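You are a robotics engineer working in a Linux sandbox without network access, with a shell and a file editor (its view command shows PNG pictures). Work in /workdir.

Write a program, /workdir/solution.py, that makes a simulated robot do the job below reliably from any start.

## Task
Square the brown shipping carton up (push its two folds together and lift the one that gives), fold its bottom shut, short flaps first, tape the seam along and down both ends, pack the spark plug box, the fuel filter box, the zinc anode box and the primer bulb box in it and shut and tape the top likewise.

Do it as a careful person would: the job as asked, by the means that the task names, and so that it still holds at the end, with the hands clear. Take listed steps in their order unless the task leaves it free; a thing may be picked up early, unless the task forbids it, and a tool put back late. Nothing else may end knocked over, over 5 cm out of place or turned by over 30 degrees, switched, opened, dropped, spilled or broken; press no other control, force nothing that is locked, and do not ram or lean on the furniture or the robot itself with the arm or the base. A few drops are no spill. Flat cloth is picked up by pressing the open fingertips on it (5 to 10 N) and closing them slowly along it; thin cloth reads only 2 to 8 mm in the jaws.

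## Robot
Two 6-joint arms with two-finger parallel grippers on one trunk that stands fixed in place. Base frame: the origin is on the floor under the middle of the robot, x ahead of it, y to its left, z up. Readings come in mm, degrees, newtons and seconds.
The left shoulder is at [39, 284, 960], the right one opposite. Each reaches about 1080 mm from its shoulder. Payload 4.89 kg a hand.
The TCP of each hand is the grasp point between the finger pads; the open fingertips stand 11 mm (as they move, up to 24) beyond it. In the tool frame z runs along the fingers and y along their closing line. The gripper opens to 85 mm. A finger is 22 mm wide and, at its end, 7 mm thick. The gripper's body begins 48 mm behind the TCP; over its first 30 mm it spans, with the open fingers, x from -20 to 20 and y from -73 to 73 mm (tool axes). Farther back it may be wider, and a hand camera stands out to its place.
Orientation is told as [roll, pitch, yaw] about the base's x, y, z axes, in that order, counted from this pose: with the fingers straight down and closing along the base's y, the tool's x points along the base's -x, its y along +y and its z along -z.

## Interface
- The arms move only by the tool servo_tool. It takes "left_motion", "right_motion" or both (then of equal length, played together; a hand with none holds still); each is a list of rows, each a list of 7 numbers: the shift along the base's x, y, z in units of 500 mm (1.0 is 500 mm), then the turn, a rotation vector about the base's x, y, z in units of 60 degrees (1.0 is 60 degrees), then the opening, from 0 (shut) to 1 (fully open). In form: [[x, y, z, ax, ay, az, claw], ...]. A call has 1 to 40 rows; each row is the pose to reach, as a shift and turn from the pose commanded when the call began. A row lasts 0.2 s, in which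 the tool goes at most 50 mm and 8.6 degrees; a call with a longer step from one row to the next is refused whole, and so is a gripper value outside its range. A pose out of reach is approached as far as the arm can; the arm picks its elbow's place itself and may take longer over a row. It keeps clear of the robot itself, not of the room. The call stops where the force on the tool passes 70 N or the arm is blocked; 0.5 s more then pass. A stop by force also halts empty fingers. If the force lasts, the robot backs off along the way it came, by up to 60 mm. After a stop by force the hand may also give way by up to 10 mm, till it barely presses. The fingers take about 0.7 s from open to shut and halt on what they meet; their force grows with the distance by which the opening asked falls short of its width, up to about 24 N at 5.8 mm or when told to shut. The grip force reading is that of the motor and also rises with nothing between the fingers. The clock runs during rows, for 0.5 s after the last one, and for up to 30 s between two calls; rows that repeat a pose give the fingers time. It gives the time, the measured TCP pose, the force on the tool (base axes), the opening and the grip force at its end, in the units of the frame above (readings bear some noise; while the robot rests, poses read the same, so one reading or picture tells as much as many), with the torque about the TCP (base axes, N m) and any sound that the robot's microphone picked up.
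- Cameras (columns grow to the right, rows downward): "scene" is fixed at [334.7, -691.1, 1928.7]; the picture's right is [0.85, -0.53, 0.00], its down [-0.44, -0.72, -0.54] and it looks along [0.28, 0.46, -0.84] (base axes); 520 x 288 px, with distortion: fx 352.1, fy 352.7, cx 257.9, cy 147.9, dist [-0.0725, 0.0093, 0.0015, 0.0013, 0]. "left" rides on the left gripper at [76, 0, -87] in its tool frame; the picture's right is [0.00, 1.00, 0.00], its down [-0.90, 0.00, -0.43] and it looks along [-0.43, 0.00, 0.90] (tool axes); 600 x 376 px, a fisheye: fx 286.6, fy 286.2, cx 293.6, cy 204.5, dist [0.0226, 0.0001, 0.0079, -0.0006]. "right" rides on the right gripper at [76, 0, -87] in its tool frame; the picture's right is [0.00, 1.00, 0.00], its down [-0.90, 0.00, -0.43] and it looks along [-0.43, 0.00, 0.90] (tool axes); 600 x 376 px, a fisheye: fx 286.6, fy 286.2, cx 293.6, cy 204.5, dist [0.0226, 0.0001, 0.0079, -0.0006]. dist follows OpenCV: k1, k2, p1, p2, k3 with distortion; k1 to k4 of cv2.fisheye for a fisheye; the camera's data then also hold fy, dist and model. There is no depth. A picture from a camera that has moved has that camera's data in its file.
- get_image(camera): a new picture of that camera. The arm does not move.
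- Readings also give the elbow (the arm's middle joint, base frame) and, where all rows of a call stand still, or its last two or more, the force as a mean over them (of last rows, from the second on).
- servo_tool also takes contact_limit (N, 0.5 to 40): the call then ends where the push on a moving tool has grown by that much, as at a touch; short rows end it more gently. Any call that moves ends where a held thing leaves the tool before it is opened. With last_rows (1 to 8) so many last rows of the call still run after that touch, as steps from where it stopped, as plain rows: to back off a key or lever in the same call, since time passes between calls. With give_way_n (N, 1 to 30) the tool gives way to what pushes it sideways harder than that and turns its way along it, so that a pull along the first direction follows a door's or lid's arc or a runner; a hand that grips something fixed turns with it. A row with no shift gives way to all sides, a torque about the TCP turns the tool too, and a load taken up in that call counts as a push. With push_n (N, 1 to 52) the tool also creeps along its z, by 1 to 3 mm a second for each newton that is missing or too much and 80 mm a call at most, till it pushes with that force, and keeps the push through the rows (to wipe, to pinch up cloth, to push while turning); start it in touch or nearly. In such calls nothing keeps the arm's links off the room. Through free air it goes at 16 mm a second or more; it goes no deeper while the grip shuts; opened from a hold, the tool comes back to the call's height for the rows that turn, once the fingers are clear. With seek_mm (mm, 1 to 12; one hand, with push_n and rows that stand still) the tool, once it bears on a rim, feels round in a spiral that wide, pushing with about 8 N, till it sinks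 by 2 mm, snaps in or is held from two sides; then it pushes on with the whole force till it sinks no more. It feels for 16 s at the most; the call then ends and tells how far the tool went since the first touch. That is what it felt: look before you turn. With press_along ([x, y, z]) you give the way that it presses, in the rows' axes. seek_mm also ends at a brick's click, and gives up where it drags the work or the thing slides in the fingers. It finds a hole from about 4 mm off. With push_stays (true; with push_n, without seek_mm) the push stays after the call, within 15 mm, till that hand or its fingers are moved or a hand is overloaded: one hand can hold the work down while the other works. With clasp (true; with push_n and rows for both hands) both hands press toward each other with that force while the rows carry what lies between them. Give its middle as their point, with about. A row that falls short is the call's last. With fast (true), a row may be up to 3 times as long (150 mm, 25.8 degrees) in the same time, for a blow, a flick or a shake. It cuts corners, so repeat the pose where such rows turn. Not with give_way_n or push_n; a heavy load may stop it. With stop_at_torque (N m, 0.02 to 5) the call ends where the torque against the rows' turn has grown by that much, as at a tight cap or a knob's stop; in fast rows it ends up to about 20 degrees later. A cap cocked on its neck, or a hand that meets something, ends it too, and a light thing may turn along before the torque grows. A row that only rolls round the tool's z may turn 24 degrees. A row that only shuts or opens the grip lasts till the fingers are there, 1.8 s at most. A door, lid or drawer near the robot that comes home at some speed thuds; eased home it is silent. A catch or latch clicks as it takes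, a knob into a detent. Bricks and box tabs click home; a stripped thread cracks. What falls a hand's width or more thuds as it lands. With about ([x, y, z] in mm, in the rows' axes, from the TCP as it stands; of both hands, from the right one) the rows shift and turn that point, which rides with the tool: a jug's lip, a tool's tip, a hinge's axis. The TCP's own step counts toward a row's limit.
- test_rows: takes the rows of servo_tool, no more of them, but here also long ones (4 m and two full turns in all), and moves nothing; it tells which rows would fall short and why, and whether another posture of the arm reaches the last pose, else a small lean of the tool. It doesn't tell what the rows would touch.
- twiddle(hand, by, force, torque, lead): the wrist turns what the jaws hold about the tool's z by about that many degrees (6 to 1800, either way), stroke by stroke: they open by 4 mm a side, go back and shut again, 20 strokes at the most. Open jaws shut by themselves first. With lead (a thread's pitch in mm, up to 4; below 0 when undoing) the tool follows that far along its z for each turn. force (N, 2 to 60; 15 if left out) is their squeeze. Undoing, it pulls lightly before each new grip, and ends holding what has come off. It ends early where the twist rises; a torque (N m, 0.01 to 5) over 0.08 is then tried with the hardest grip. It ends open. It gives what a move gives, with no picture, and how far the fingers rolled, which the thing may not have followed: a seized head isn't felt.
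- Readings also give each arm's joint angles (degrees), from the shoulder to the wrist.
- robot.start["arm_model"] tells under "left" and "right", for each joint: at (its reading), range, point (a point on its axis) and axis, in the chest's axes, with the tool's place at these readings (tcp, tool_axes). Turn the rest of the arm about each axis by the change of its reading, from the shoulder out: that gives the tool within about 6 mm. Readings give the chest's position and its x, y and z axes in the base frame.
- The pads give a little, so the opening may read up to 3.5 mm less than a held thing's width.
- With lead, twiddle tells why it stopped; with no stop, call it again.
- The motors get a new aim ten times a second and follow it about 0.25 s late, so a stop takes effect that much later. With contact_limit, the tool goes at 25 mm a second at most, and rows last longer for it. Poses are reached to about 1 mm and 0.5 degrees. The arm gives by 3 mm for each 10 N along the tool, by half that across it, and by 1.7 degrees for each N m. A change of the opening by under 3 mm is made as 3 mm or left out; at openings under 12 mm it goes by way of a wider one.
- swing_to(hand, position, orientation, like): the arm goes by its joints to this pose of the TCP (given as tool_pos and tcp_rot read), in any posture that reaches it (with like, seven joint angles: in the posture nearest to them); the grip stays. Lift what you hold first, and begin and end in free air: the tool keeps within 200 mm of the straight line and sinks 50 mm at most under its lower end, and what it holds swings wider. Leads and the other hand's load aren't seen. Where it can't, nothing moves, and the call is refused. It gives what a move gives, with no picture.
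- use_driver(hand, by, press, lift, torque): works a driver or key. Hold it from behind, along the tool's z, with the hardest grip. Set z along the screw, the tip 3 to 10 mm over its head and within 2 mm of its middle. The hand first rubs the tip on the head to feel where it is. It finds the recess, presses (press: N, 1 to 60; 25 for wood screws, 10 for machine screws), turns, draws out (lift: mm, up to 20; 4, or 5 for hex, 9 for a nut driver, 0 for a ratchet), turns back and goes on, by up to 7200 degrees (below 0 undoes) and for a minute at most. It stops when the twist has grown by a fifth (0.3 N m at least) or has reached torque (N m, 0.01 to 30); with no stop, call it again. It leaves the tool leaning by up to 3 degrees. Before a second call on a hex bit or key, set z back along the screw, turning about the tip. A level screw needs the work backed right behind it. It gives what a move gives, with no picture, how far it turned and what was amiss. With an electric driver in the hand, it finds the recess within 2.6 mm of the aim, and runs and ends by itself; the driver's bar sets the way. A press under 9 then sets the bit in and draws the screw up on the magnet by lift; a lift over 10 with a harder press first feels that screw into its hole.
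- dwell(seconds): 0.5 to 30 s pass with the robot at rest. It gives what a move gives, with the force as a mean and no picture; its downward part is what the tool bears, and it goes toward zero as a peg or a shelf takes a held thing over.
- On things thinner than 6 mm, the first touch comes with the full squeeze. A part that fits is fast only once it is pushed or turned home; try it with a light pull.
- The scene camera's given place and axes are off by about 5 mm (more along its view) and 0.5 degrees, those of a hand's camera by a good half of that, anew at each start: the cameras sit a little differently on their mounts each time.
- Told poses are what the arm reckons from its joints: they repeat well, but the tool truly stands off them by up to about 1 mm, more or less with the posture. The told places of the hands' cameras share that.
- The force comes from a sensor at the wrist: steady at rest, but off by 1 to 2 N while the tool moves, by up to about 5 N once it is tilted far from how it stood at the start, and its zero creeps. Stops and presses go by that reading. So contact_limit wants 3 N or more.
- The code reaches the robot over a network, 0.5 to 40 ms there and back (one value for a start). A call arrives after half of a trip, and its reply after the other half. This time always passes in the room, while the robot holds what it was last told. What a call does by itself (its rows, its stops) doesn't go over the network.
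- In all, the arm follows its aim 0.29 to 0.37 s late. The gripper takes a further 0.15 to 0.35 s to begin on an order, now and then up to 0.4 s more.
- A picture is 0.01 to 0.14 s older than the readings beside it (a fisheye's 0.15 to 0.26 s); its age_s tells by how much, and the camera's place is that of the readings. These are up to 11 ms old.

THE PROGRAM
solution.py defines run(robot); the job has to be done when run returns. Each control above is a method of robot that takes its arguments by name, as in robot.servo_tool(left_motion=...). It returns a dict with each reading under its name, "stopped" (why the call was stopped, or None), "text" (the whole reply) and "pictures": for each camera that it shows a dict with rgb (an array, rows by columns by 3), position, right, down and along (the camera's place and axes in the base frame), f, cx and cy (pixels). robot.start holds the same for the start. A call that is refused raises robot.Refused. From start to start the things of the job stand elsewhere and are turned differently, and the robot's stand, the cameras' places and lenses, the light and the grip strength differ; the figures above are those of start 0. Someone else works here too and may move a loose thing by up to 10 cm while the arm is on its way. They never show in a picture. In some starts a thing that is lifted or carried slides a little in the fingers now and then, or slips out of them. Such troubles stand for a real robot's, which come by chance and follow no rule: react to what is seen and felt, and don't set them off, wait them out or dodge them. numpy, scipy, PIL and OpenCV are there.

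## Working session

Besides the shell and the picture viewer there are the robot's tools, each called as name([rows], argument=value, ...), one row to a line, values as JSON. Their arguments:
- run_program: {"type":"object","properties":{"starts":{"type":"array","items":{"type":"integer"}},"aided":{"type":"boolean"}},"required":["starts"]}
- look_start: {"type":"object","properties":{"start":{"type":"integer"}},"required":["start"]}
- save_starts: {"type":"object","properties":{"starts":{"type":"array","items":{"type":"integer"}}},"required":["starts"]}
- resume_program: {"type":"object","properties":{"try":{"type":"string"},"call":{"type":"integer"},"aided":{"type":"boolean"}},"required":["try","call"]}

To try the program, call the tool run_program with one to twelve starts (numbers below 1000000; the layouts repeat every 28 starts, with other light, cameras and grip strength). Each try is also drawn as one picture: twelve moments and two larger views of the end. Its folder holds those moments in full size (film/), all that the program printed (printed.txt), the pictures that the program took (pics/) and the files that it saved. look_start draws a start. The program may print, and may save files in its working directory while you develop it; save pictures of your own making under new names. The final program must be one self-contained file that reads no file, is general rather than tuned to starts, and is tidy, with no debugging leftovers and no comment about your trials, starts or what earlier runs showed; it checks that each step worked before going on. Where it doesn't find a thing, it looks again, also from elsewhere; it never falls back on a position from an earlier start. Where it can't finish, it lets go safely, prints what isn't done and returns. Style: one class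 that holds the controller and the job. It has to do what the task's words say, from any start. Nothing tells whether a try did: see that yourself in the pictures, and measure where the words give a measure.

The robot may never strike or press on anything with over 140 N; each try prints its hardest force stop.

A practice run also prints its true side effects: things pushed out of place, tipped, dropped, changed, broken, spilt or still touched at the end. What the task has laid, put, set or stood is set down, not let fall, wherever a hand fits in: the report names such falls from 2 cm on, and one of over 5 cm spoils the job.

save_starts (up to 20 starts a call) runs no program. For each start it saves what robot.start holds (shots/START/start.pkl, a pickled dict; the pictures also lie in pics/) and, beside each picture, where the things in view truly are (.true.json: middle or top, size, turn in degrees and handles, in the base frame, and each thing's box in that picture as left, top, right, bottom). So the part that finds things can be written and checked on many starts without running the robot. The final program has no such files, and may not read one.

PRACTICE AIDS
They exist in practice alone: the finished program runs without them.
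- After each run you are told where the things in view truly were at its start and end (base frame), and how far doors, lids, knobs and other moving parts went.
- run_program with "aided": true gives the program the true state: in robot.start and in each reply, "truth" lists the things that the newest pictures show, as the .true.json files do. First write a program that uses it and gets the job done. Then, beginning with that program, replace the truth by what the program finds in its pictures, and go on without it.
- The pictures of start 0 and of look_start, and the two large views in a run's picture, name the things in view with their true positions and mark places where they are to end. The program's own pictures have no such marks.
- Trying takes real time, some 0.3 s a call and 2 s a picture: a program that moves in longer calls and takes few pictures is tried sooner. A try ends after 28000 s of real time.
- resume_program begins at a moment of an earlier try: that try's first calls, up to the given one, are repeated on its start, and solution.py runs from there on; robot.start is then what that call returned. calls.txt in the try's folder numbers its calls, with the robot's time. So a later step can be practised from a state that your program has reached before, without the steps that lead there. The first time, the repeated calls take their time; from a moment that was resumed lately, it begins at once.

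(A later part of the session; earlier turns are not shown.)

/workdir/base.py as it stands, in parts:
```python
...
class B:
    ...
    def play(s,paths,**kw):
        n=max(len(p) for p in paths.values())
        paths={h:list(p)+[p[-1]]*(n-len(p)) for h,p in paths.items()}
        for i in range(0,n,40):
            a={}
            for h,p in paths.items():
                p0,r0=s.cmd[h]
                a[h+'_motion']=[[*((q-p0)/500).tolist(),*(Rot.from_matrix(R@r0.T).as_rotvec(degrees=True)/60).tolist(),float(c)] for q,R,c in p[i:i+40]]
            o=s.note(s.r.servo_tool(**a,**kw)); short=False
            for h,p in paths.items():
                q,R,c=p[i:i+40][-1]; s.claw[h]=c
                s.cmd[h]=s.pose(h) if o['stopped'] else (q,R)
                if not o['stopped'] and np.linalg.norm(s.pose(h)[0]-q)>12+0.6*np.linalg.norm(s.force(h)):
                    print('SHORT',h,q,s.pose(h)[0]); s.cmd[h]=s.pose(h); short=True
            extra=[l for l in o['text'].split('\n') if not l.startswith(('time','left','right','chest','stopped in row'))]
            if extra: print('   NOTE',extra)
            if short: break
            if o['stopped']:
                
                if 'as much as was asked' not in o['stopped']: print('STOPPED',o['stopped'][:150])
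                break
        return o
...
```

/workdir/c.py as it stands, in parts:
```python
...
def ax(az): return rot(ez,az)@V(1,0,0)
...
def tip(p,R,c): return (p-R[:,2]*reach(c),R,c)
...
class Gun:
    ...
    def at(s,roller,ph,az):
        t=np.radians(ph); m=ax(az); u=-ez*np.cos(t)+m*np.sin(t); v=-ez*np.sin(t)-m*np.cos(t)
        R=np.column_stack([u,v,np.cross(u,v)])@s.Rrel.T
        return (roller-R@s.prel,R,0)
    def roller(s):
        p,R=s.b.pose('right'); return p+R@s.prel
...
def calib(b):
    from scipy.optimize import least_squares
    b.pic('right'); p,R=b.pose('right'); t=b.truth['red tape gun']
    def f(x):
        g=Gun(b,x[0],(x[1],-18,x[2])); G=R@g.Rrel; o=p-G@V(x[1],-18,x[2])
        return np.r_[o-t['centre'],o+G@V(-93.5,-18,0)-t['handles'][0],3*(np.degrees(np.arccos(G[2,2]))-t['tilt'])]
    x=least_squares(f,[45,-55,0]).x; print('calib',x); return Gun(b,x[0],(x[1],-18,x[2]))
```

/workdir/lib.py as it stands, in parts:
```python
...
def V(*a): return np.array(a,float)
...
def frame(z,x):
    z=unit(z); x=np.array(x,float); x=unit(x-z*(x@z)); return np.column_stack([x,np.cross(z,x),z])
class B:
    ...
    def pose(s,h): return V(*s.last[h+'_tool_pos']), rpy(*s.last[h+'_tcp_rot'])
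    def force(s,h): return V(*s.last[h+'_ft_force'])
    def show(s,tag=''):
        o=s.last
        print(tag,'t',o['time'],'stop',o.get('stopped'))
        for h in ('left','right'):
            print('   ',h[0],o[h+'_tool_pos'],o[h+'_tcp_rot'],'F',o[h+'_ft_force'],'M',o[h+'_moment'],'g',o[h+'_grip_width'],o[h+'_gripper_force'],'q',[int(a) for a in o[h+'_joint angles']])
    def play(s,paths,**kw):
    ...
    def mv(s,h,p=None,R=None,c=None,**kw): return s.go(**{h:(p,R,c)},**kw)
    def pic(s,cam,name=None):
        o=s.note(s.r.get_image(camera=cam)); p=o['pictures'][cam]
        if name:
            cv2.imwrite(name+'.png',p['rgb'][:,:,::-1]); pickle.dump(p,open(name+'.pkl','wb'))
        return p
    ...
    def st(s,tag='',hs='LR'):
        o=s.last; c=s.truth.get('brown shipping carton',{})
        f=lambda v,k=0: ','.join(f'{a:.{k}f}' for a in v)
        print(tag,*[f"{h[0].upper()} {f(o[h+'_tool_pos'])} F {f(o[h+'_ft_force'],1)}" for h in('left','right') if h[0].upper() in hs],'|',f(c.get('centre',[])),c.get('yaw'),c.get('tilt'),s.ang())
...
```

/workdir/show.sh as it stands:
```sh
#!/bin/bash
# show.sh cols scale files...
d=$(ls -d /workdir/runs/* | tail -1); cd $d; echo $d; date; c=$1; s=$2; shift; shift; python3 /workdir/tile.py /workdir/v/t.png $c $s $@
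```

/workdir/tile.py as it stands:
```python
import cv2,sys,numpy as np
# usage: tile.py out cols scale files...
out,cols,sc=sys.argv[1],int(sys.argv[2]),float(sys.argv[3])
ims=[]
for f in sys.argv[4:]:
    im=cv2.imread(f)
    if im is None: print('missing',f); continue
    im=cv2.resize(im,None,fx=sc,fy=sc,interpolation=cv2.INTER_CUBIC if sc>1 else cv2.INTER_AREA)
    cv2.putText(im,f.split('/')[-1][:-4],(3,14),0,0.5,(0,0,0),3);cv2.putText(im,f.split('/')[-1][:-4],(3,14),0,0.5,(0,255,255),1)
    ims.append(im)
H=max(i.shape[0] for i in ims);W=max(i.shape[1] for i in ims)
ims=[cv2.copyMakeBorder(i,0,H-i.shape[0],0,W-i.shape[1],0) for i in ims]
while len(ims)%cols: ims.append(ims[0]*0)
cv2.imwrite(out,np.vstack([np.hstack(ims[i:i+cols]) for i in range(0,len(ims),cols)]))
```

View /workdir/v/t.png

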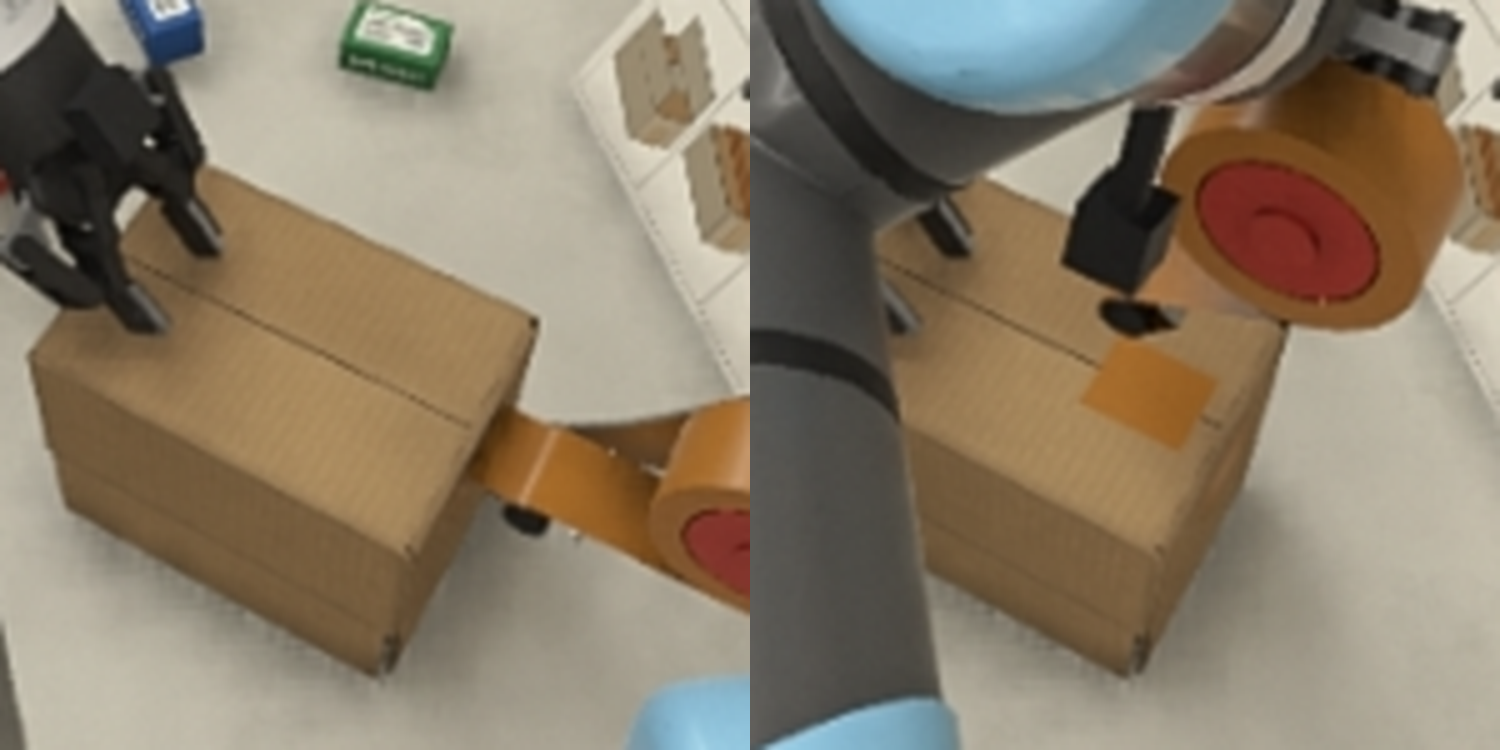

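View /workdir/runs/024_start20/film.png

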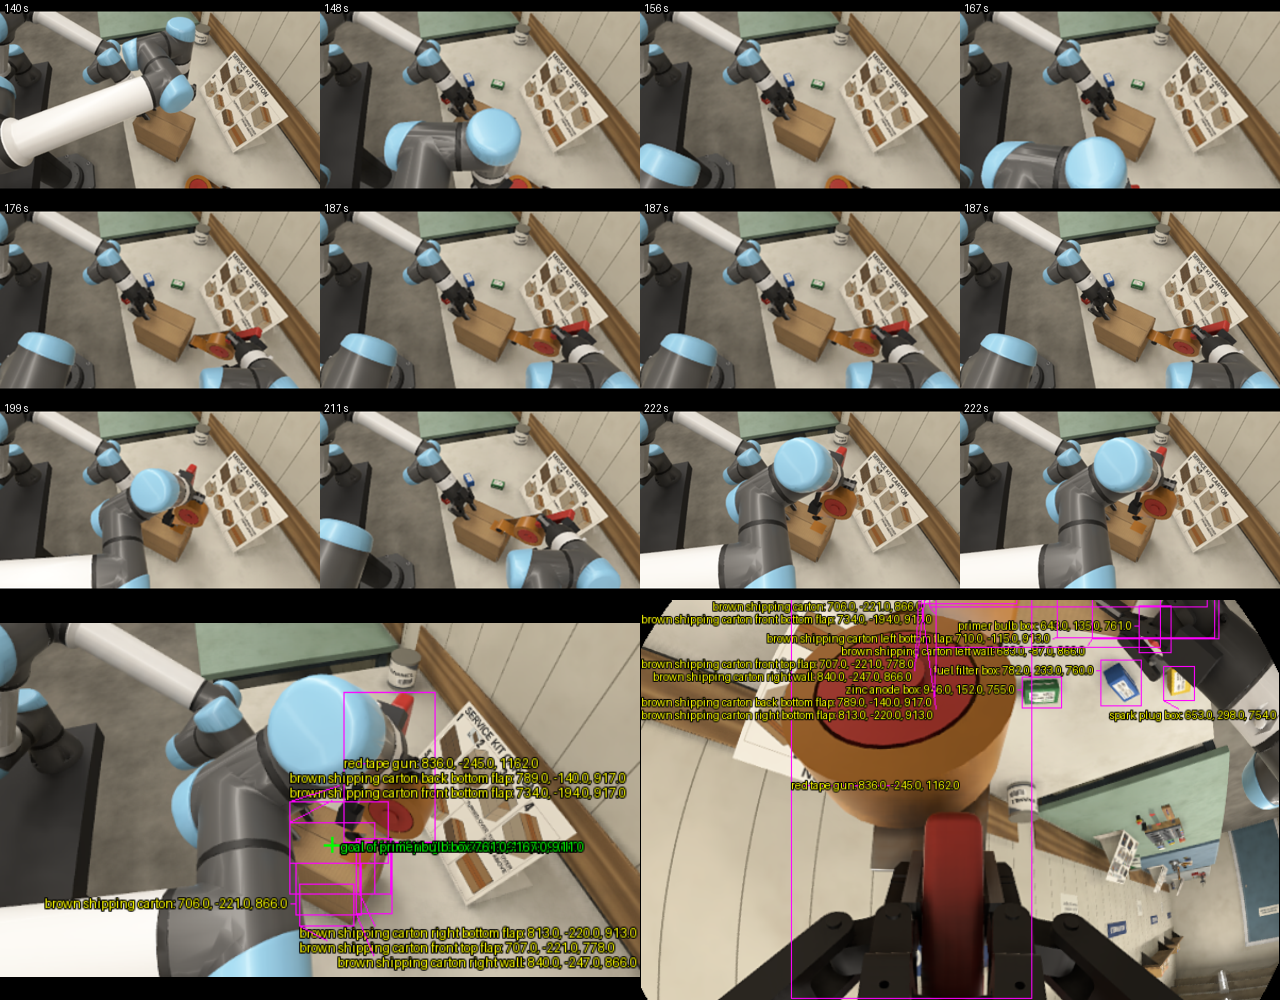

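```bash
cd /workdir
cat > e1.py <<'E'
def run(robot):
    b=B(robot); b.claw['right']=0; b.claw['left']=.58
    c,az=V(761,-167,920.5),134.6; a=ax(az); s=ax(az+90); P=lambda u,z,v=0: c+a*u+ez*z+s*v
    p,Q=b.pose('left'); b.mv('left',p-ez*2); g=calib(b)
    def rep(tag):
        r=g.roller()-c; F=b.force('right')-f0; print(tag,V(r@a,r@s,r[2]),'F',V(F@a,F@s,F[2]),end=' '); b.st('','L')
    def path(pts): b.play({'right':[g.at(P(u,z),ph,az) for u,z,ph in pts]})
    b.mv('right',*g.at(P(-145,-60),25,az),hold=2); f0=b.force('right')
    b.mv('right',*g.at(P(-117,-60),25,az),hold=2,step=5); rep('press')
    path([(-117,z,25) for z in range(-54,-5,6)]); rep('up')
    path([(-107-10*np.cos(t),-6+(10+2*t/1.57)*np.sin(t),25) for t in np.radians([15,30,45])]); rep('corner')
    path([(-107-10*np.cos(t),-6+(10+2*t/1.57)*np.sin(t),25) for t in np.radians([60,75,90])]); rep('corner')
    path([(u,6,25-(u+100)*.15) for u in range(-100,11,10)]); rep('top'); b.pic('left','t0')
    b.mv('left',b.cmd['left'][0]+ez*25); b.pic('left','t1'); rep('left up')
    le=np.radians(35); Q=frame(-ez*np.cos(le)-ax(85)*np.sin(le),-s)
    b.mv('left',b.cmd['left'][0]+ez*30-s*50+a*30)
    b.mv('left',*tip(P(10,50,-58),Q,0)); b.mv('left',*tip(P(10,10,-58),Q,0)); b.mv('left',*tip(P(10,0,-58),Q,0),step=4,hold=2); rep('left side'); b.pic('scene','t2'); b.show()
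    path([(u,6,8.5-(u-10)*68.5/96) for u in range(16,107,6)]); rep('top2'); b.pic('scene','t3');b.show()
    path([(107+10*np.sin(t),-6+(12-2*t/1.57)*np.cos(t),-60) for t in np.radians([15,30,45])]); rep('corner')
    path([(107+10*np.sin(t),-6+(12-2*t/1.57)*np.cos(t),-60) for t in np.radians([60,75,90])]); rep('corner')
    path([(117,z,-60) for z in range(-12,-63,-5)]); rep('down'); b.pic('right','t4')
    for ph in (-50,-42,-36,-30):
        path([(117+max(0,ph+42)*.5,-62,ph+2),(117+max(0,ph+42)*.5,-62,ph)]); rep('tilt%d'%ph)
    path([(130,-66,-30),(135,-72,-30)]); rep('pull')
    b.mv('right',*g.at(P(200,-62),-50,az),step=10); rep('off')
    b.mv('left',b.cmd['left'][0]+ez*100); b.pic('scene','t5'); b.pic('right','t6'); b.pic('left','t7'); rep('end')
E
cat lib.py c.py e1.py > solution.py
```

```text
(no output)
```

resume_program(try="runs/023_start20", call=105, aided=true)

```text
start 20: the program crashed; ended at 204 s after 23 calls; force stops 0; side effects: kit carton back bottom is still touched; kit tape gun is still touched; picture: runs/025_start20/film.png
truly, at the start (base frame, mm): brown shipping carton middle [775.0, -45.0, 742.0], turned -90.0 degrees; spark plug box middle [653.0, 298.0, 754.0], turned 78.0 degrees; brown shipping carton inside top [730.0, -45.0, 818.0], turned -90.0 degrees; fuel filter box middle [782.0, 233.0, 760.0], turned -82.0 degrees; zinc anode box middle [946.0, 152.0, 755.0], turned -36.0 degrees; primer bulb box middle [643.0, 135.0, 761.0], turned 31.0 degrees; brown shipping carton back bottom flap middle [686.0, -195.0, 751.0], turned to 0.0 degrees (shut 90.0, open 0.0); brown shipping carton back wall middle [775.0, -195.0, 751.0], turned to 178.0 degrees (shut 90.0, open 0.0); brown shipping carton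 front bottom flap middle [686.0, -45.0, 742.0], turned to 0.0 degrees (shut 90.0, open 0.0); brown shipping carton left bottom flap middle [690.0, -10.0, 748.0], turned to 0.0 degrees (shut 90.0, open 0.0); brown shipping carton back top flap middle [864.0, -195.0, 751.0], turned to 0.0 degrees (shut 90.0, open 0.0); brown shipping carton left wall middle [775.0, -10.0, 748.0], turned to 2.0 degrees (shut 90.0, open 0.0); red tape gun middle [794.0, -456.0, 769.0], turned 10.0 degrees; brown shipping carton front top flap middle [864.0, -45.0, 742.0], turned to 0.0 degrees (shut 90.0, open 0.0); brown shipping carton left top flap middle [860.0, -10.0, 748.0], turned to 0.0 degrees (shut 90.0, open 0.0)
truly, at the end (base frame, mm): brown shipping carton middle [706.0, -222.0, 866.0], turned -45.0 degrees; spark plug box middle [653.0, 298.0, 754.0], turned 78.0 degrees; brown shipping carton inside top [761.0, -168.0, 911.0], turned -45.0 degrees; fuel filter box middle [782.0, 233.0, 760.0], turned -82.0 degrees; zinc anode box middle [946.0, 152.0, 755.0], turned -36.0 degrees; primer bulb box middle [643.0, 135.0, 761.0], turned 31.0 degrees; brown shipping carton back bottom flap middle [788.0, -140.0, 917.0], turned to 89.8 degrees (shut 90.0, open 0.0); brown shipping carton back wall middle [815.0, -113.0, 866.0], turned to 89.9 degrees (shut 90.0, open 0.0); red tape gun middle [597.0, -24.0, 971.0], turned -70.0 degrees; brown shipping carton left bottom flap middle [709.0, -115.0, 913.0], turned to 89.7 degrees (shut 90.0, open 0.0); brown shipping carton front bottom flap middle [733.0, -195.0, 917.0], turned to 89.8 degrees (shut 90.0, open 0.0); brown shipping carton right bottom flap middle [812.0, -220.0, 913.0], turned to 89.7 degrees (shut 90.0,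 open 0.0); brown shipping carton left wall middle [682.0, -88.0, 866.0], turned to 90.1 degrees (shut 90.0, open 0.0); brown shipping carton right wall middle [839.0, -247.0, 866.0], turned to 90.1 degrees (shut 90.0, open 0.0); brown shipping carton left top flap middle [682.0, -88.0, 782.0], turned to 0.0 degrees (shut 90.0, open 0.0); brown shipping carton right top flap middle [839.0, -247.0, 782.0], turned to 0.0 degrees (shut 90.0, open 0.0)
truly, parts that move: brown shipping carton back bottom flap turns from 90 (shut) to 0 (open) degrees: 0 at the start, 0 to 90.3 on the way, 89.8 at the end; brown shipping carton back wall turns from 90 (shut) to 0 (open) degrees: 178 at the start, 89.9 to 178 on the way, 89.9 at the end; brown shipping carton front bottom flap turns from 90 (shut) to 0 (open) degrees: 0 at the start, 0 to 90.3 on the way, 89.8 at the end; brown shipping carton left bottom flap turns from 90 (shut) to 0 (open) degrees: 0 at the start, 0 to 90 on the way, 89.7 at the end; brown shipping carton back top flap turns from 90 (shut) to 0 (open) degrees: 0 at the start, 0 to 0 on the way, 0 at the end; brown shipping carton left wall turns from 90 (shut) to 0 (open) degrees: 2 at the start, 2 to 90.1 on the way, 90.1 at the end; brown shipping carton front top flap turns from 90 (shut) to 0 (open) degrees: 0 at the start, 0 to 1.3 on the way, 1.1 at the end; brown shipping carton left top flap turns from 90 (shut) to 0 (open) degrees: 0 at the start, 0 to 0 on the way, 0 at the end
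 thing left the tool; the commanded pose is now the measured one
left up [10.4 -0.8  5.3] F [0.4 0.1 0.4]  L 708,-122,956 F 1.7,0.9,-1.3 | 705,-221,866 -46.0 90 W 90 B(l,r,f,b) 90,90,90,90 T 0,0,1,-
left side [10.4 -0.7  5.5] F [0.1 0.4 0.2]  L 796,-106,943 F -0.5,-1.1,7.5 | 705,-221,866 -46.0 90 W 90 B(l,r,f,b) 90,90,90,90 T 0,0,1,-
 t 193.6 stop None
    l [796.2, -105.8, 943.4] [27.0, -23.5, -146.9] F [-0.5, -1.1, 7.5] M [0.17, 0.13, -0.1] g 0.0 19.8 q [18, 55, 0, 46, 110, 55, -120]
    r [795.9, -203.6, 1114.7] [12.0, -43.9, 36.4] F [-1.4, -1.0, -6.2] M [0.42, -0.31, -0.05] g 22.0 27.5 q [-5, 22, 0, 84, 134, 52, -36]
top2 [105.    1.4   7.2] F [ 1.5 -0.3  4.5]  L 796,-106,943 F 0.0,-1.4,6.7 | 705,-221,866 -46.0 90 W 90 B(l,r,f,b) 90,90,90,90 T 0,0,1,-
 t 197.5 stop None
    l [796.3, -105.8, 943.4] [27.0, -23.4, -146.9] F [0.0, -1.4, 6.7] M [0.12, 0.08, -0.07] g 0.0 20.0 q [18, 55, 0, 46, 110, 55, -120]
    r [577.6, 17.1, 1051.5] [-67.6, -19.5, 85.0] F [-1.9, 0.5, -1.9] M [-0.33, -0.61, -0.1] g 22.0 26.7 q [40, 26, 0, 111, 202, 124, -53]
corner [114.6   1.    0.6] F [ 2.4 -0.7  2.9]  L 796,-106,943 F 0.1,-0.9,7.2 | 705,-221,866 -46.0 90 W 90 B(l,r,f,b) 90,90,90,90 T 0,0,1,-
corner [119.1  -0.  -10. ] F [ 2.7 -0.4 -0.1]  L 796,-106,943 F 0.1,-1.3,7.3 | 706,-221,866 -46.0 90 W 90 B(l,r,f,b) 90,90,90,90 T 0,0,1,-
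down [118.7  -0.4 -63.7] F [ 2.4  0.3 -0.4]  L 796,-106,943 F 0.2,-1.7,7.6 | 706,-222,866 -45.0 90 W 90 B(l,r,f,b) 90,90,90,90 T 0,0,1,-
Traceback (most recent call last):
  File "solution.py", line 271, in run
    path([(117+max(0,ph+42)*.5,-62,ph+2),(117+max(0,ph+42)*.5,-62,ph)]); rep('tilt%d'%ph)
    ~~~~^^^^^^^^^^^^^^^^^^^^^^^^^^^^^^^^^^^^^^^^^^^^^^^^^^^^^^^^^^^^^^^
  File "solution.py", line 255, in path
    def path(pts): b.play({'right':[g.at(P(u,z),ph,az) for u,z,ph in pts]})
                   ~~~~~~^^^^^^^^^^^^^^^^^^^^^^^^^^^^^^^^^^^^^^^^^^^^^^^^^^
  File "solution.py", line 40, in play
    o=s.note(s.r.servo_tool(**a,**kw)); short=False
             ~~~~~~~~~~~~~~^^^^^^^^^^
Refused: row 1 steps farther than a row can; nothing moved
```

```bash
cd /workdir && head -24 runs/025_start20/printed.txt | cut -c1-220; ./show.sh 2 1.2 t0.png t1.png t2.png t3.png t4.png film/11*
```

```text
calib [ 45.8 -54.7   0.6]
press [-125.6   -0.2  -63.3] F [-6.7 -0.5  0.2]  L 708,-122,941 F -1.4,3.3,15.5 | 706,-221,866 -46.0 90 W 90 B(l,r,f,b) 90,90,90,90 T 0,0,1,-
   NOTE ['heard: rip, rip']
up [-125.3    0.7   -9.9] F [-5.9  0.6 -0.6]  L 708,-122,941 F -1.3,3.0,15.2 | 706,-221,866 -46.0 90 W 90 B(l,r,f,b) 90,90,90,90 T 0,0,1,-
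corner [-123.5    0.6   -0.4] F [-7.6  0.3  3.3]  L 708,-122,941 F -1.0,3.2,15.2 | 706,-221,866 -46.0 90 W 90 B(l,r,f,b) 90,90,90,90 T 0,0,1,-
   NOTE ['heard: rip']
corner [-116.2   -0.1    6. ] F [-10.   -0.1   6.3]  L 708,-122,941 F -1.2,3.2,15.3 | 706,-221,866 -46.0 90 W 90 B(l,r,f,b) 90,90,90,90 T 0,0,1,-
   NOTE ['heard: snap']
top [10.9 -0.2  5.8] F [0.3 0.3 0.3]  L 708,-122,941 F -2.2,3.5,15.8 | 705,-221,866 -46.0 90 W 90 B(l,r,f,b) 90,90,90,90 T 0,0,1,-
STOPPED stopped in row 1 (left hand): the held thing left the tool; the commanded pose is now the measured one
left up [10.4 -0.8  5.3] F [0.4 0.1 0.4]  L 708,-122,956 F 1.7,0.9,-1.3 | 705,-221,866 -46.0 90 W 90 B(l,r,f,b) 90,90,90,90 T 0,0,1,-
left side [10.4 -0.7  5.5] F [0.1 0.4 0.2]  L 796,-106,943 F -0.5,-1.1,7.5 | 705,-221,866 -46.0 90 W 90 B(l,r,f,b) 90,90,90,90 T 0,0,1,-
 t 193.6 stop None
    l [796.2, -105.8, 943.4] [27.0, -23.5, -146.9] F [-0.5, -1.1, 7.5] M [0.17, 0.13, -0.1] g 0.0 19.8 q [18, 55, 0, 46, 110, 55, -120]
    r [795.9, -203.6, 1114.7] [12.0, -43.9, 36.4] F [-1.4, -1.0, -6.2] M [0.42, -0.31, -0.05] g 22.0 27.5 q [-5, 22, 0, 84, 134, 52, -36]
top2 [105.    1.4   7.2] F [ 1.5 -0.3  4.5]  L 796,-106,943 F 0.0,-1.4,6.7 | 705,-221,866 -46.0 90 W 90 B(l,r,f,b) 90,90,90,90 T 0,0,1,-
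 t 197.5 stop None
    l [796.3, -105.8, 943.4] [27.0, -23.4, -146.9] F [0.0, -1.4, 6.7] M [0.12, 0.08, -0.07] g 0.0 20.0 q [18, 55, 0, 46, 110, 55, -120]
    r [577.6, 17.1, 1051.5] [-67.6, -19.5, 85.0] F [-1.9, 0.5, -1.9] M [-0.33, -0.61, -0.1] g 22.0 26.7 q [40, 26, 0, 111, 202, 124, -53]
corner [114.6   1.    0.6] F [ 2.4 -0.7  2.9]  L 796,-106,943 F 0.1,-0.9,7.2 | 705,-221,866 -46.0 90 W 90 B(l,r,f,b) 90,90,90,90 T 0,0,1,-
corner [119.1  -0.  -10. ] F [ 2.7 -0.4 -0.1]  L 796,-106,943 F 0.1,-1.3,7.3 | 706,-221,866 -46.0 90 W 90 B(l,r,f,b) 90,90,90,90 T 0,0,1,-
down [118.7  -0.4 -63.7] F [ 2.4  0.3 -0.4]  L 796,-106,943 F 0.2,-1.7,7.6 | 706,-222,866 -45.0 90 W 90 B(l,r,f,b) 90,90,90,90 T 0,0,1,-
Traceback (most recent call last):
/workdir/runs/025_start20
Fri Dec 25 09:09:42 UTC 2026
```

View /workdir/v/t.png

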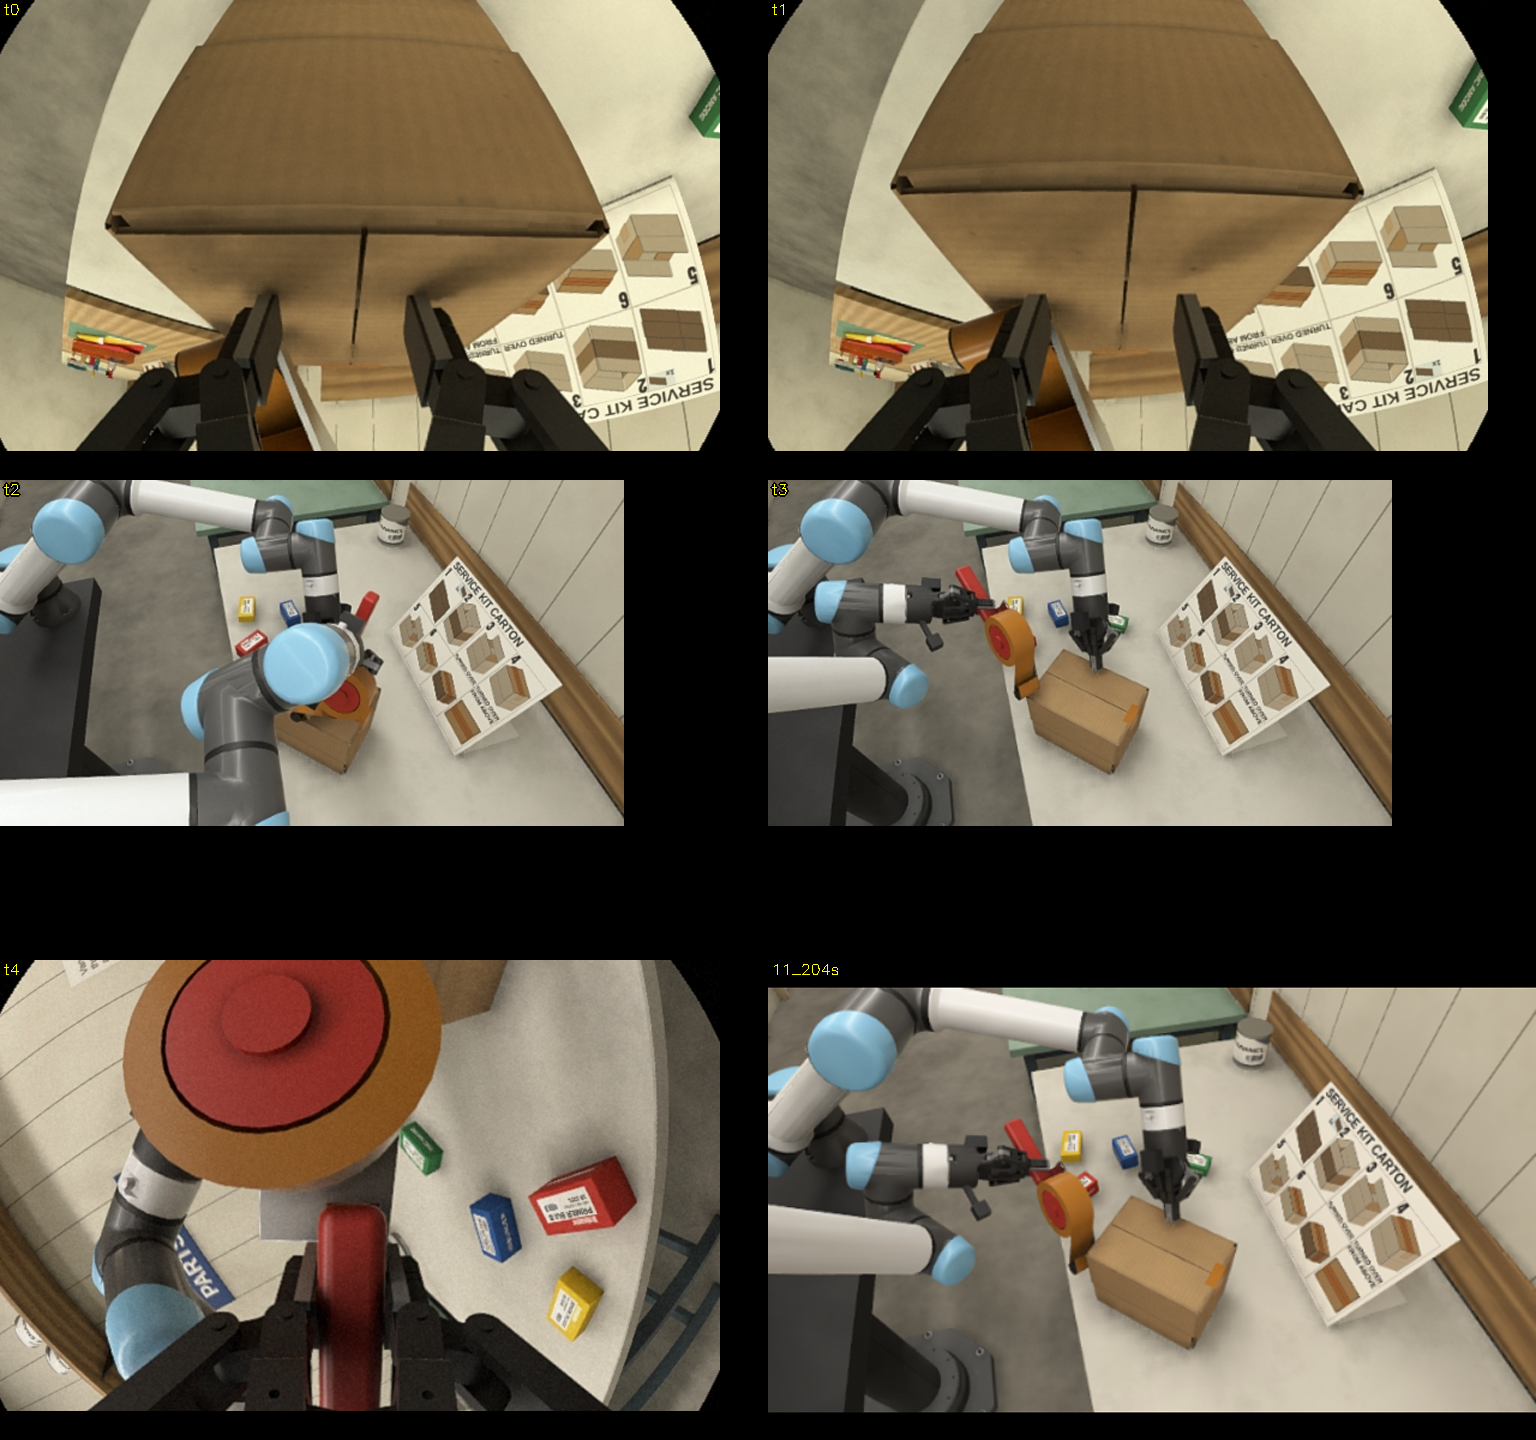

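```bash
cd /workdir
python3 - <<'E'
import re
s=open('base.py').read()
s=s.replace("if extra: print('   NOTE',extra)","if extra: print('  ',' '.join(extra)[:100],end=' ')")
open('base.py','w').write(s)
E
cat base.py kin.py cam.py > lib.py
cat > e1.py <<'E'
def run(robot):
    b=B(robot); b.claw['right']=0; b.claw['left']=.58
    c,az=V(761,-167,920.5),134.6; a=ax(az); s=ax(az+90); P=lambda u,z,v=0: c+a*u+ez*z+s*v
    p,Q=b.pose('left'); b.mv('left',p-ez*2); g=calib(b)
    e=np.zeros(2); f=4.
    def C(ph):
        t=np.radians(ph); r=V(196*np.cos(t)-32*np.sin(t),196*np.sin(t)+32*np.cos(t)); return .3*np.eye(2)+4.7e-5*np.outer(r,r)
    def F(): d=b.force('right')-f0; return V(d@a,d[2])
    def roll(pts,tag=''):
        rows=[]
        for u,z,t,ph in pts:
            n=V(np.sin(np.radians(t)),np.cos(np.radians(t))); rows.append(g.at(P(*(V(u,z)+e-f*C(ph)@n)),ph,az))
        b.play({'right':rows+rows[-1:]})
        fn=F()@n; e[:]+=n*(n@C(ph)@n)*np.clip(fn-f,-3,6)*.7
        print(tag,V(u,z,t,ph),'F',F(),'e',e,b.last['right_grip_width'])
    def corner(sg,ts,ph):
        for t in ts: roll([(sg*108.5+17*np.sin(np.radians(t)),-5+17*np.cos(np.radians(t)),t,ph)])
    b.mv('right',*g.at(P(-145,-60),35,az),hold=2); f0=b.force('right')
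    roll([(u,-60,-90,35) for u in (-140,-135,-130,-125.5)]); roll([(-125.5,-60,-90,35)])
    roll([(-125.5,z,-90,35) for z in range(-55,-29,5)]); roll([(-125.5,z,-90,35) for z in range(-25,-4,5)])
    corner(-1,range(-75,1,15),35)
    roll([(u,12,0,35) for u in (-104,-100,-95)])
    roll([(u,12,0,35-(u+90)*.35) for u in range(-90,-39,10)])
    roll([(u,12,0,35-(u+90)*.35) for u in range(-30,11,10)]); b.pic('left','t0')
    up=b.cmd['left'][0]+ez*25
    while b.mv('left',up)['stopped']: pass
    le=np.radians(35); Q=frame(-ez*np.cos(le)-ax(85)*np.sin(le),-s)
    b.mv('left',b.cmd['left'][0]+ez*30-s*50+a*30)
    b.mv('left',*tip(P(10,50,-58),Q,0)); b.mv('left',*tip(P(10,10,-58),Q,0)); b.mv('left',*tip(P(10,-2,-58),Q,0),step=4,hold=2); b.st('side')
    for us in (range(15,41,5),range(45,71,5),range(75,101,5)): roll([(u,12,0,-(u-10)*60/90) for u in us])
    corner(1,range(0,91,15),-60)
    roll([(125.5,z,90,-60) for z in (-10,-15)]); roll([(125.5,z,90,-60) for z in range(-20,-41,5)]); roll([(125.5,z,90,-60) for z in range(-45,-61,5)]); b.pic('scene','t3')
    for ph in range(-55,-29,5): roll([(125.5,-60,90,ph)],'tilt')
    for k in (5,10,20,40): b.mv('right',*g.at(P(125.5+k,-60-k/2),-30,az),step=5); print('pull',k,F())
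    b.mv('right',*g.at(P(220,-62),-50,az),step=10); print('off',F())
    b.mv('left',b.cmd['left'][0]+ez*100); b.pic('scene','t5'); b.pic('right','t6'); b.pic('left','t7'); b.st('end'); calib(b)
E
cat lib.py c.py e1.py > solution.py
```

```text
(no output)
```

resume_program(try="runs/023_start20", call=105, aided=true)

```text
start 20: the program crashed; ended at 218 s after 34 calls; force stops 0; side effects: kit carton back bottom is still touched; kit tape gun is still touched; picture: runs/026_start20/film.png
truly, at the start (base frame, mm): brown shipping carton middle [775.0, -45.0, 742.0], turned -90.0 degrees; spark plug box middle [653.0, 298.0, 754.0], turned 78.0 degrees; brown shipping carton inside top [730.0, -45.0, 818.0], turned -90.0 degrees; fuel filter box middle [782.0, 233.0, 760.0], turned -82.0 degrees; zinc anode box middle [946.0, 152.0, 755.0], turned -36.0 degrees; primer bulb box middle [643.0, 135.0, 761.0], turned 31.0 degrees; brown shipping carton back bottom flap middle [686.0, -195.0, 751.0], turned to 0.0 degrees (shut 90.0, open 0.0); brown shipping carton back wall middle [775.0, -195.0, 751.0], turned to 178.0 degrees (shut 90.0, open 0.0); brown shipping carton front bottom flap middle [686.0, -45.0, 742.0], turned to 0.0 degrees (shut 90.0, open 0.0); brown shipping carton left bottom flap middle [690.0, -10.0, 748.0], turned to 0.0 degrees (shut 90.0, open 0.0); brown shipping carton back top flap middle [864.0, -195.0, 751.0], turned to 0.0 degrees (shut 90.0, open 0.0); brown shipping carton left wall middle [775.0, -10.0, 748.0], turned to 2.0 degrees (shut 90.0, open 0.0); red tape gun middle [794.0, -456.0, 769.0], turned 10.0 degrees; brown shipping carton front top flap middle [864.0, -45.0, 742.0], turned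 to 0.0 degrees (shut 90.0, open 0.0); brown shipping carton left top flap middle [860.0, -10.0, 748.0], turned to 0.0 degrees (shut 90.0, open 0.0)
truly, at the end (base frame, mm): brown shipping carton middle [707.0, -221.0, 866.0], turned -46.0 degrees; spark plug box middle [653.0, 298.0, 754.0], turned 78.0 degrees; brown shipping carton inside top [762.0, -167.0, 911.0], turned -46.0 degrees; fuel filter box middle [782.0, 233.0, 760.0], turned -82.0 degrees; zinc anode box middle [946.0, 152.0, 755.0], turned -36.0 degrees; primer bulb box middle [643.0, 135.0, 761.0], turned 31.0 degrees; brown shipping carton back bottom flap middle [789.0, -140.0, 917.0], turned to 90.2 degrees (shut 90.0, open 0.0); brown shipping carton back wall middle [816.0, -113.0, 866.0], turned to 90.0 degrees (shut 90.0, open 0.0); red tape gun middle [606.0, -11.0, 1019.0], turned -45.0 degrees; brown shipping carton left bottom flap middle [710.0, -114.0, 913.0], turned to 89.9 degrees (shut 90.0, open 0.0); brown shipping carton front bottom flap middle [734.0, -194.0, 917.0], turned to 90.2 degrees (shut 90.0, open 0.0); brown shipping carton right bottom flap middle [813.0, -220.0, 913.0], turned to 89.9 degrees (shut 90.0, open 0.0); brown shipping carton left wall middle [683.0, -87.0, 866.0], turned to 90.0 degrees (shut 90.0, open 0.0); brown shipping carton right wall middle [840.0, -247.0, 866.0], turned to 90.0 degrees (shut 90.0, open 0.0); brown shipping carton left top flap middle [683.0, -87.0, 782.0], turned to 0.0 degrees (shut 90.0, open 0.0); brown shipping carton right top flap middle [840.0, -247.0, 781.0], turned to 0.0 degrees (shut 90.0, open 0.0)
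truly, parts that move: brown shipping carton back bottom flap turns from 90 (shut) to 0 (open) degrees: 0 at the start, 0 to 90.3 on the way, 90.2 at the end; brown shipping carton back wall turns from 90 (shut) to 0 (open) degrees: 178 at the start, 90 to 178 on the way, 90 at the end; brown shipping carton front bottom flap turns from 90 (shut) to 0 (open) degrees: 0 at the start, 0 to 90.3 on the way, 90.2 at the end; brown shipping carton left bottom flap turns from 90 (shut) to 0 (open) degrees: 0 at the start, 0 to 90 on the way, 89.9 at the end; brown shipping carton back top flap turns from 90 (shut) to 0 (open) degrees: 0 at the start, 0 to 0 on the way, 0 at the end; brown shipping carton left wall turns from 90 (shut) to 0 (open) degrees: 2 at the start, 2 to 90 on the way, 90 at the end; brown shipping carton front top flap turns from 90 (shut) to 0 (open) degrees: 0 at the start, 0 to 0.6 on the way, 0.5 at the end; brown shipping carton left top flap turns from 90 (shut) to 0 (open) degrees: 0 at the start, 0 to 0 on the way, 0 at the end
.0
 [-125.5  -30.   -90.    35. ] F [-3.5 -0.5] e [-1.1  0. ] 22.0
   heard: rip  [-125.5   -5.   -90.    35. ] F [-3.7  0.5] e [-0.8  0. ] 22.0
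 [-124.9   -0.6  -75.    35. ] F [-1.6  1.3] e [ 0.3 -0.3] 22.0
 [-123.2    3.5  -60.    35. ] F [-0.6 -0.2] e [ 1.1 -0.8] 22.0
 [-120.5    7.   -45.    35. ] F [-0.5  0.4] e [ 1.6 -1.2] 22.0
 [-117.     9.7  -30.    35. ] F [-3.1  1.7] e [ 1.7 -1.4] 22.0
   heard: rip  [-112.9   11.4  -15.    35. ] F [-3.8  3.3] e [ 1.7 -1.4] 22.0
 [-108.5   12.     0.    35. ] F [-1.3  6. ] e [1.7 0.3] 22.0
 [-95.  12.   0.  35.] F [-0.8  3.3] e [ 1.7 -0.3] 22.0
   heard: rip  [-40.   12.    0.   17.5] F [0.3 1.2] e [ 1.7 -1.6] 22.0
   heard: rip  [10. 12.  0.  0.] F [-0.2  2.8] e [ 1.7 -1.9] 22.0
STOPPED stopped in row 1 (left hand): the held thing left the tool; the commanded pose is now the measured one
side L 796,-106,943 F -1.3,-0.5,9.7 R 775,-183,1126 F -1.8,-0.8,-6.5 | 707,-221,866 -46.0 90 W 90 B(l,r,f,b) 90,90,90,90 T 0,0,0,-
   heard: rip  [ 40.  12.   0. -20.] F [0.7 4.2] e [ 1.7 -1.8] 22.0
   heard: rip  [ 70.  12.   0. -40.] F [0.3 7.1] e [ 1.7 -0.1] 22.0
   heard: rip  [100.  12.   0. -60.] F [0.5 6.5] e [1.7 2.3] 22.0
 [108.5  12.    0.  -60. ] F [ 1.4 -0.3] e [ 1.7 -0.6] 22.0
 [112.9  11.4  15.  -60. ] F [ 0.7 -0.6] e [ 1.2 -2.5] 22.0
 [117.    9.7  30.  -60. ] F [ 0.8 -0.3] e [ 0.6 -3.5] 22.0
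 [120.5   7.   45.  -60. ] F [1.  0.1] e [ 0.1 -4. ] 22.0
 [123.2   3.5  60.  -60. ] F [ 1.1 -0.4] e [-0.5 -4.3] 22.0
 [124.9  -0.6  75.  -60. ] F [4.7 1.3] e [-0.1 -4.2] 22.0
 [125.5  -5.   90.  -60. ] F [ 4.3 -0.1] e [ 0.1 -4.2] 22.0
 [125.5 -15.   90.  -60. ] F [4.5 0.4] e [ 0.5 -4.2] 22.0
Traceback (most recent call last):
  File "solution.py", line 280, in run
    roll([(125.5,z,90,-60) for z in (-10,-15)]); roll([(125.5,z,90,-60) for z in range(-20,-41,5)]); roll([(125.5,z,90,-60) for z in range(-45,-61,5)]); b.pic('scene','t3')
                                                 ~~~~^^^^^^^^^^^^^^^^^^^^^^^^^^^^^^^^^^^^^^^^^^^^^^
  File "solution.py", line 261, in roll
    b.play({'right':rows+rows[-1:]})
    ~~~~~~^^^^^^^^^^^^^^^^^^^^^^^^^^
  File "solution.py", line 34, in play
    paths={h:list(p)+[p[-1]]*(n-len(p)) for h,p in paths.items()}
                      ~^^^^
IndexError: list index out of range
```

```bash
cd /workdir && tail -2 runs/026_start20/calls.txt; python3 - <<'E'
s=open('e1.py').read()
open('e2.py','w').write(s)
i=s.index("    b.mv('right',*g.at(P(-145"); j=s.index("    roll([(125.5,z,90,-60) for z in (-10")
s=s[:i]+"    f0=V(-1.5,-.5,-6.4)+a*1.0; e[:]=.5,-4.2; b.pic('scene','t2')\n"+s[j:].replace("roll([(125.5,z,90,-60) for z in (-10,-15)]); ","").replace("-41,5","-41,-5").replace("-61,5","-61,-5")
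s=s.replace("b.claw['left']=.58","b.claw['left']=0").replace("p-ez*2); g=calib(b)","p-ez*3); g=Gun(b,45.8,(-54.7,-18,.6))")
s=s.replace("'e',e,b.last['right_grip_width'])","'e',e,'at',V((g.roller()-c)@a,(g.roller()-c)[2]))")
open('e1.py','w').write(s)
E
cat lib.py c.py e1.py > solution.py
```

```text
138 216.9 s servo_tool
139 218.2 s servo_tool
```

resume_program(try="runs/026_start20", call=139, aided=true)

```text
start 20: the program ran to its end; ended at 238 s after 21 calls; force stops 0; side effects: kit tape gun is still touched; picture: runs/027_start20/film.png
truly, at the start (base frame, mm): brown shipping carton middle [775.0, -45.0, 742.0], turned -90.0 degrees; spark plug box middle [653.0, 298.0, 754.0], turned 78.0 degrees; brown shipping carton inside top [730.0, -45.0, 818.0], turned -90.0 degrees; fuel filter box middle [782.0, 233.0, 760.0], turned -82.0 degrees; zinc anode box middle [946.0, 152.0, 755.0], turned -36.0 degrees; primer bulb box middle [643.0, 135.0, 761.0], turned 31.0 degrees; brown shipping carton back bottom flap middle [686.0, -195.0, 751.0], turned to 0.0 degrees (shut 90.0, open 0.0); brown shipping carton back wall middle [775.0, -195.0, 751.0], turned to 178.0 degrees (shut 90.0, open 0.0); brown shipping carton front bottom flap middle [686.0, -45.0, 742.0], turned to 0.0 degrees (shut 90.0, open 0.0); brown shipping carton left bottom flap middle [690.0, -10.0, 748.0], turned to 0.0 degrees (shut 90.0, open 0.0); brown shipping carton back top flap middle [864.0, -195.0, 751.0], turned to 0.0 degrees (shut 90.0, open 0.0); brown shipping carton left wall middle [775.0, -10.0, 748.0], turned to 2.0 degrees (shut 90.0, open 0.0); red tape gun middle [794.0, -456.0, 769.0], turned 10.0 degrees; brown shipping carton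 front top flap middle [864.0, -45.0, 742.0], turned to 0.0 degrees (shut 90.0, open 0.0); brown shipping carton left top flap middle [860.0, -10.0, 748.0], turned to 0.0 degrees (shut 90.0, open 0.0)
truly, at the end (base frame, mm): brown shipping carton middle [708.0, -222.0, 866.0], turned -45.0 degrees; spark plug box middle [653.0, 298.0, 754.0], turned 78.0 degrees; brown shipping carton inside top [762.0, -168.0, 911.0], turned -45.0 degrees; fuel filter box middle [782.0, 233.0, 760.0], turned -82.0 degrees; zinc anode box middle [946.0, 152.0, 755.0], turned -36.0 degrees; primer bulb box middle [643.0, 135.0, 761.0], turned 31.0 degrees; red tape gun middle [555.0, 41.0, 987.0], turned -46.0 degrees; brown shipping carton back bottom flap middle [790.0, -140.0, 917.0], turned to 90.1 degrees (shut 90.0, open 0.0); brown shipping carton left bottom flap middle [711.0, -115.0, 913.0], turned to 89.8 degrees (shut 90.0, open 0.0); brown shipping carton front bottom flap middle [735.0, -195.0, 917.0], turned to 90.1 degrees (shut 90.0, open 0.0); brown shipping carton right bottom flap middle [814.0, -220.0, 913.0], turned to 89.8 degrees (shut 90.0, open 0.0); brown shipping carton back wall middle [817.0, -113.0, 866.0], turned to 90.0 degrees (shut 90.0, open 0.0); brown shipping carton left wall middle [684.0, -88.0, 866.0], turned to 90.0 degrees (shut 90.0, open 0.0); brown shipping carton right wall middle [841.0, -247.0, 866.0], turned to 90.0 degrees (shut 90.0, open 0.0); brown shipping carton back top flap middle [816.0, -114.0, 778.0], turned to 1.6 degrees (shut 90.0, open 0.0); brown shipping carton left top flap middle [684.0, -88.0, 782.0], turned to 0.0 degrees (shut 90.0, open 0.0)
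truly, parts that move: brown shipping carton back bottom flap turns from 90 (shut) to 0 (open) degrees: 0 at the start, 0 to 90.3 on the way, 90.1 at the end; brown shipping carton back wall turns from 90 (shut) to 0 (open) degrees: 178 at the start, 90 to 178 on the way, 90 at the end; brown shipping carton front bottom flap turns from 90 (shut) to 0 (open) degrees: 0 at the start, 0 to 90.3 on the way, 90.1 at the end; brown shipping carton left bottom flap turns from 90 (shut) to 0 (open) degrees: 0 at the start, 0 to 90 on the way, 89.8 at the end; brown shipping carton back top flap turns from 90 (shut) to 0 (open) degrees: 0 at the start, 0 to 1.6 on the way, 1.6 at the end; brown shipping carton left wall turns from 90 (shut) to 0 (open) degrees: 2 at the start, 2 to 90 on the way, 90 at the end; brown shipping carton front top flap turns from 90 (shut) to 0 (open) degrees: 0 at the start, 0 to 0.6 on the way, 0.5 at the end; brown shipping carton left top flap turns from 90 (shut) to 0 (open) degrees: 0 at the start, 0 to 0 on the way, 0 at the end
   heard: rip  [125.5 -40.   90.  -60. ] F [4.8 0.3] e [ 1.1 -4.2] at [123.9 -41.7]
 [125.5 -60.   90.  -60. ] F [4.1 0.8] e [ 1.2 -4.2] at [124.  -60.8]
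tilt [125.5 -60.   90.  -55. ] F [3.7 0. ] e [ 0.9 -4.2] at [123.7 -61.4]
tilt [125.5 -60.   90.  -50. ] F [ 3.7 -1. ] e [ 0.6 -4.2] at [123.4 -61.3]
tilt [125.5 -60.   90.  -45. ] F [ 3.7 -0.4] e [ 0.4 -4.2] at [122.9 -61.9]
   heard: snap tilt [125.5 -60.   90.  -40. ] F [ 6.6 -0.1] e [ 3.4 -4.2] at [123.9 -61.9]
tilt [125.5 -60.   90.  -35. ] F [9.6 4.4] e [10.5 -4.2] at [127.3 -59.9]
tilt [125.5 -60.   90.  -30. ] F [7.8 4.9] e [15.7 -4.2] at [132.1 -59. ]
pull 5 [5.4 4.6]
pull 10 [2.1 2.8]
pull 20 [-0.1 -0.2]
pull 40 [-0.9  0.4]
off [-0.2  0.2]
end L 797,-106,1034 F 0.6,-1.0,-0.2 R 518,79,1009 F -1.5,-0.1,-6.5 | 708,-222,866 -45.0 90 W 90 B(l,r,f,b) 90,90,90,90 T 0,0,0,2
calib [ 45.5 -54.9   0.7]
```

```bash
cd /workdir && ./show.sh 2 1.4 t3.png t5.png t6.png t7.png
```

```text
/workdir/runs/027_start20
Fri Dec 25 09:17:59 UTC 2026
```

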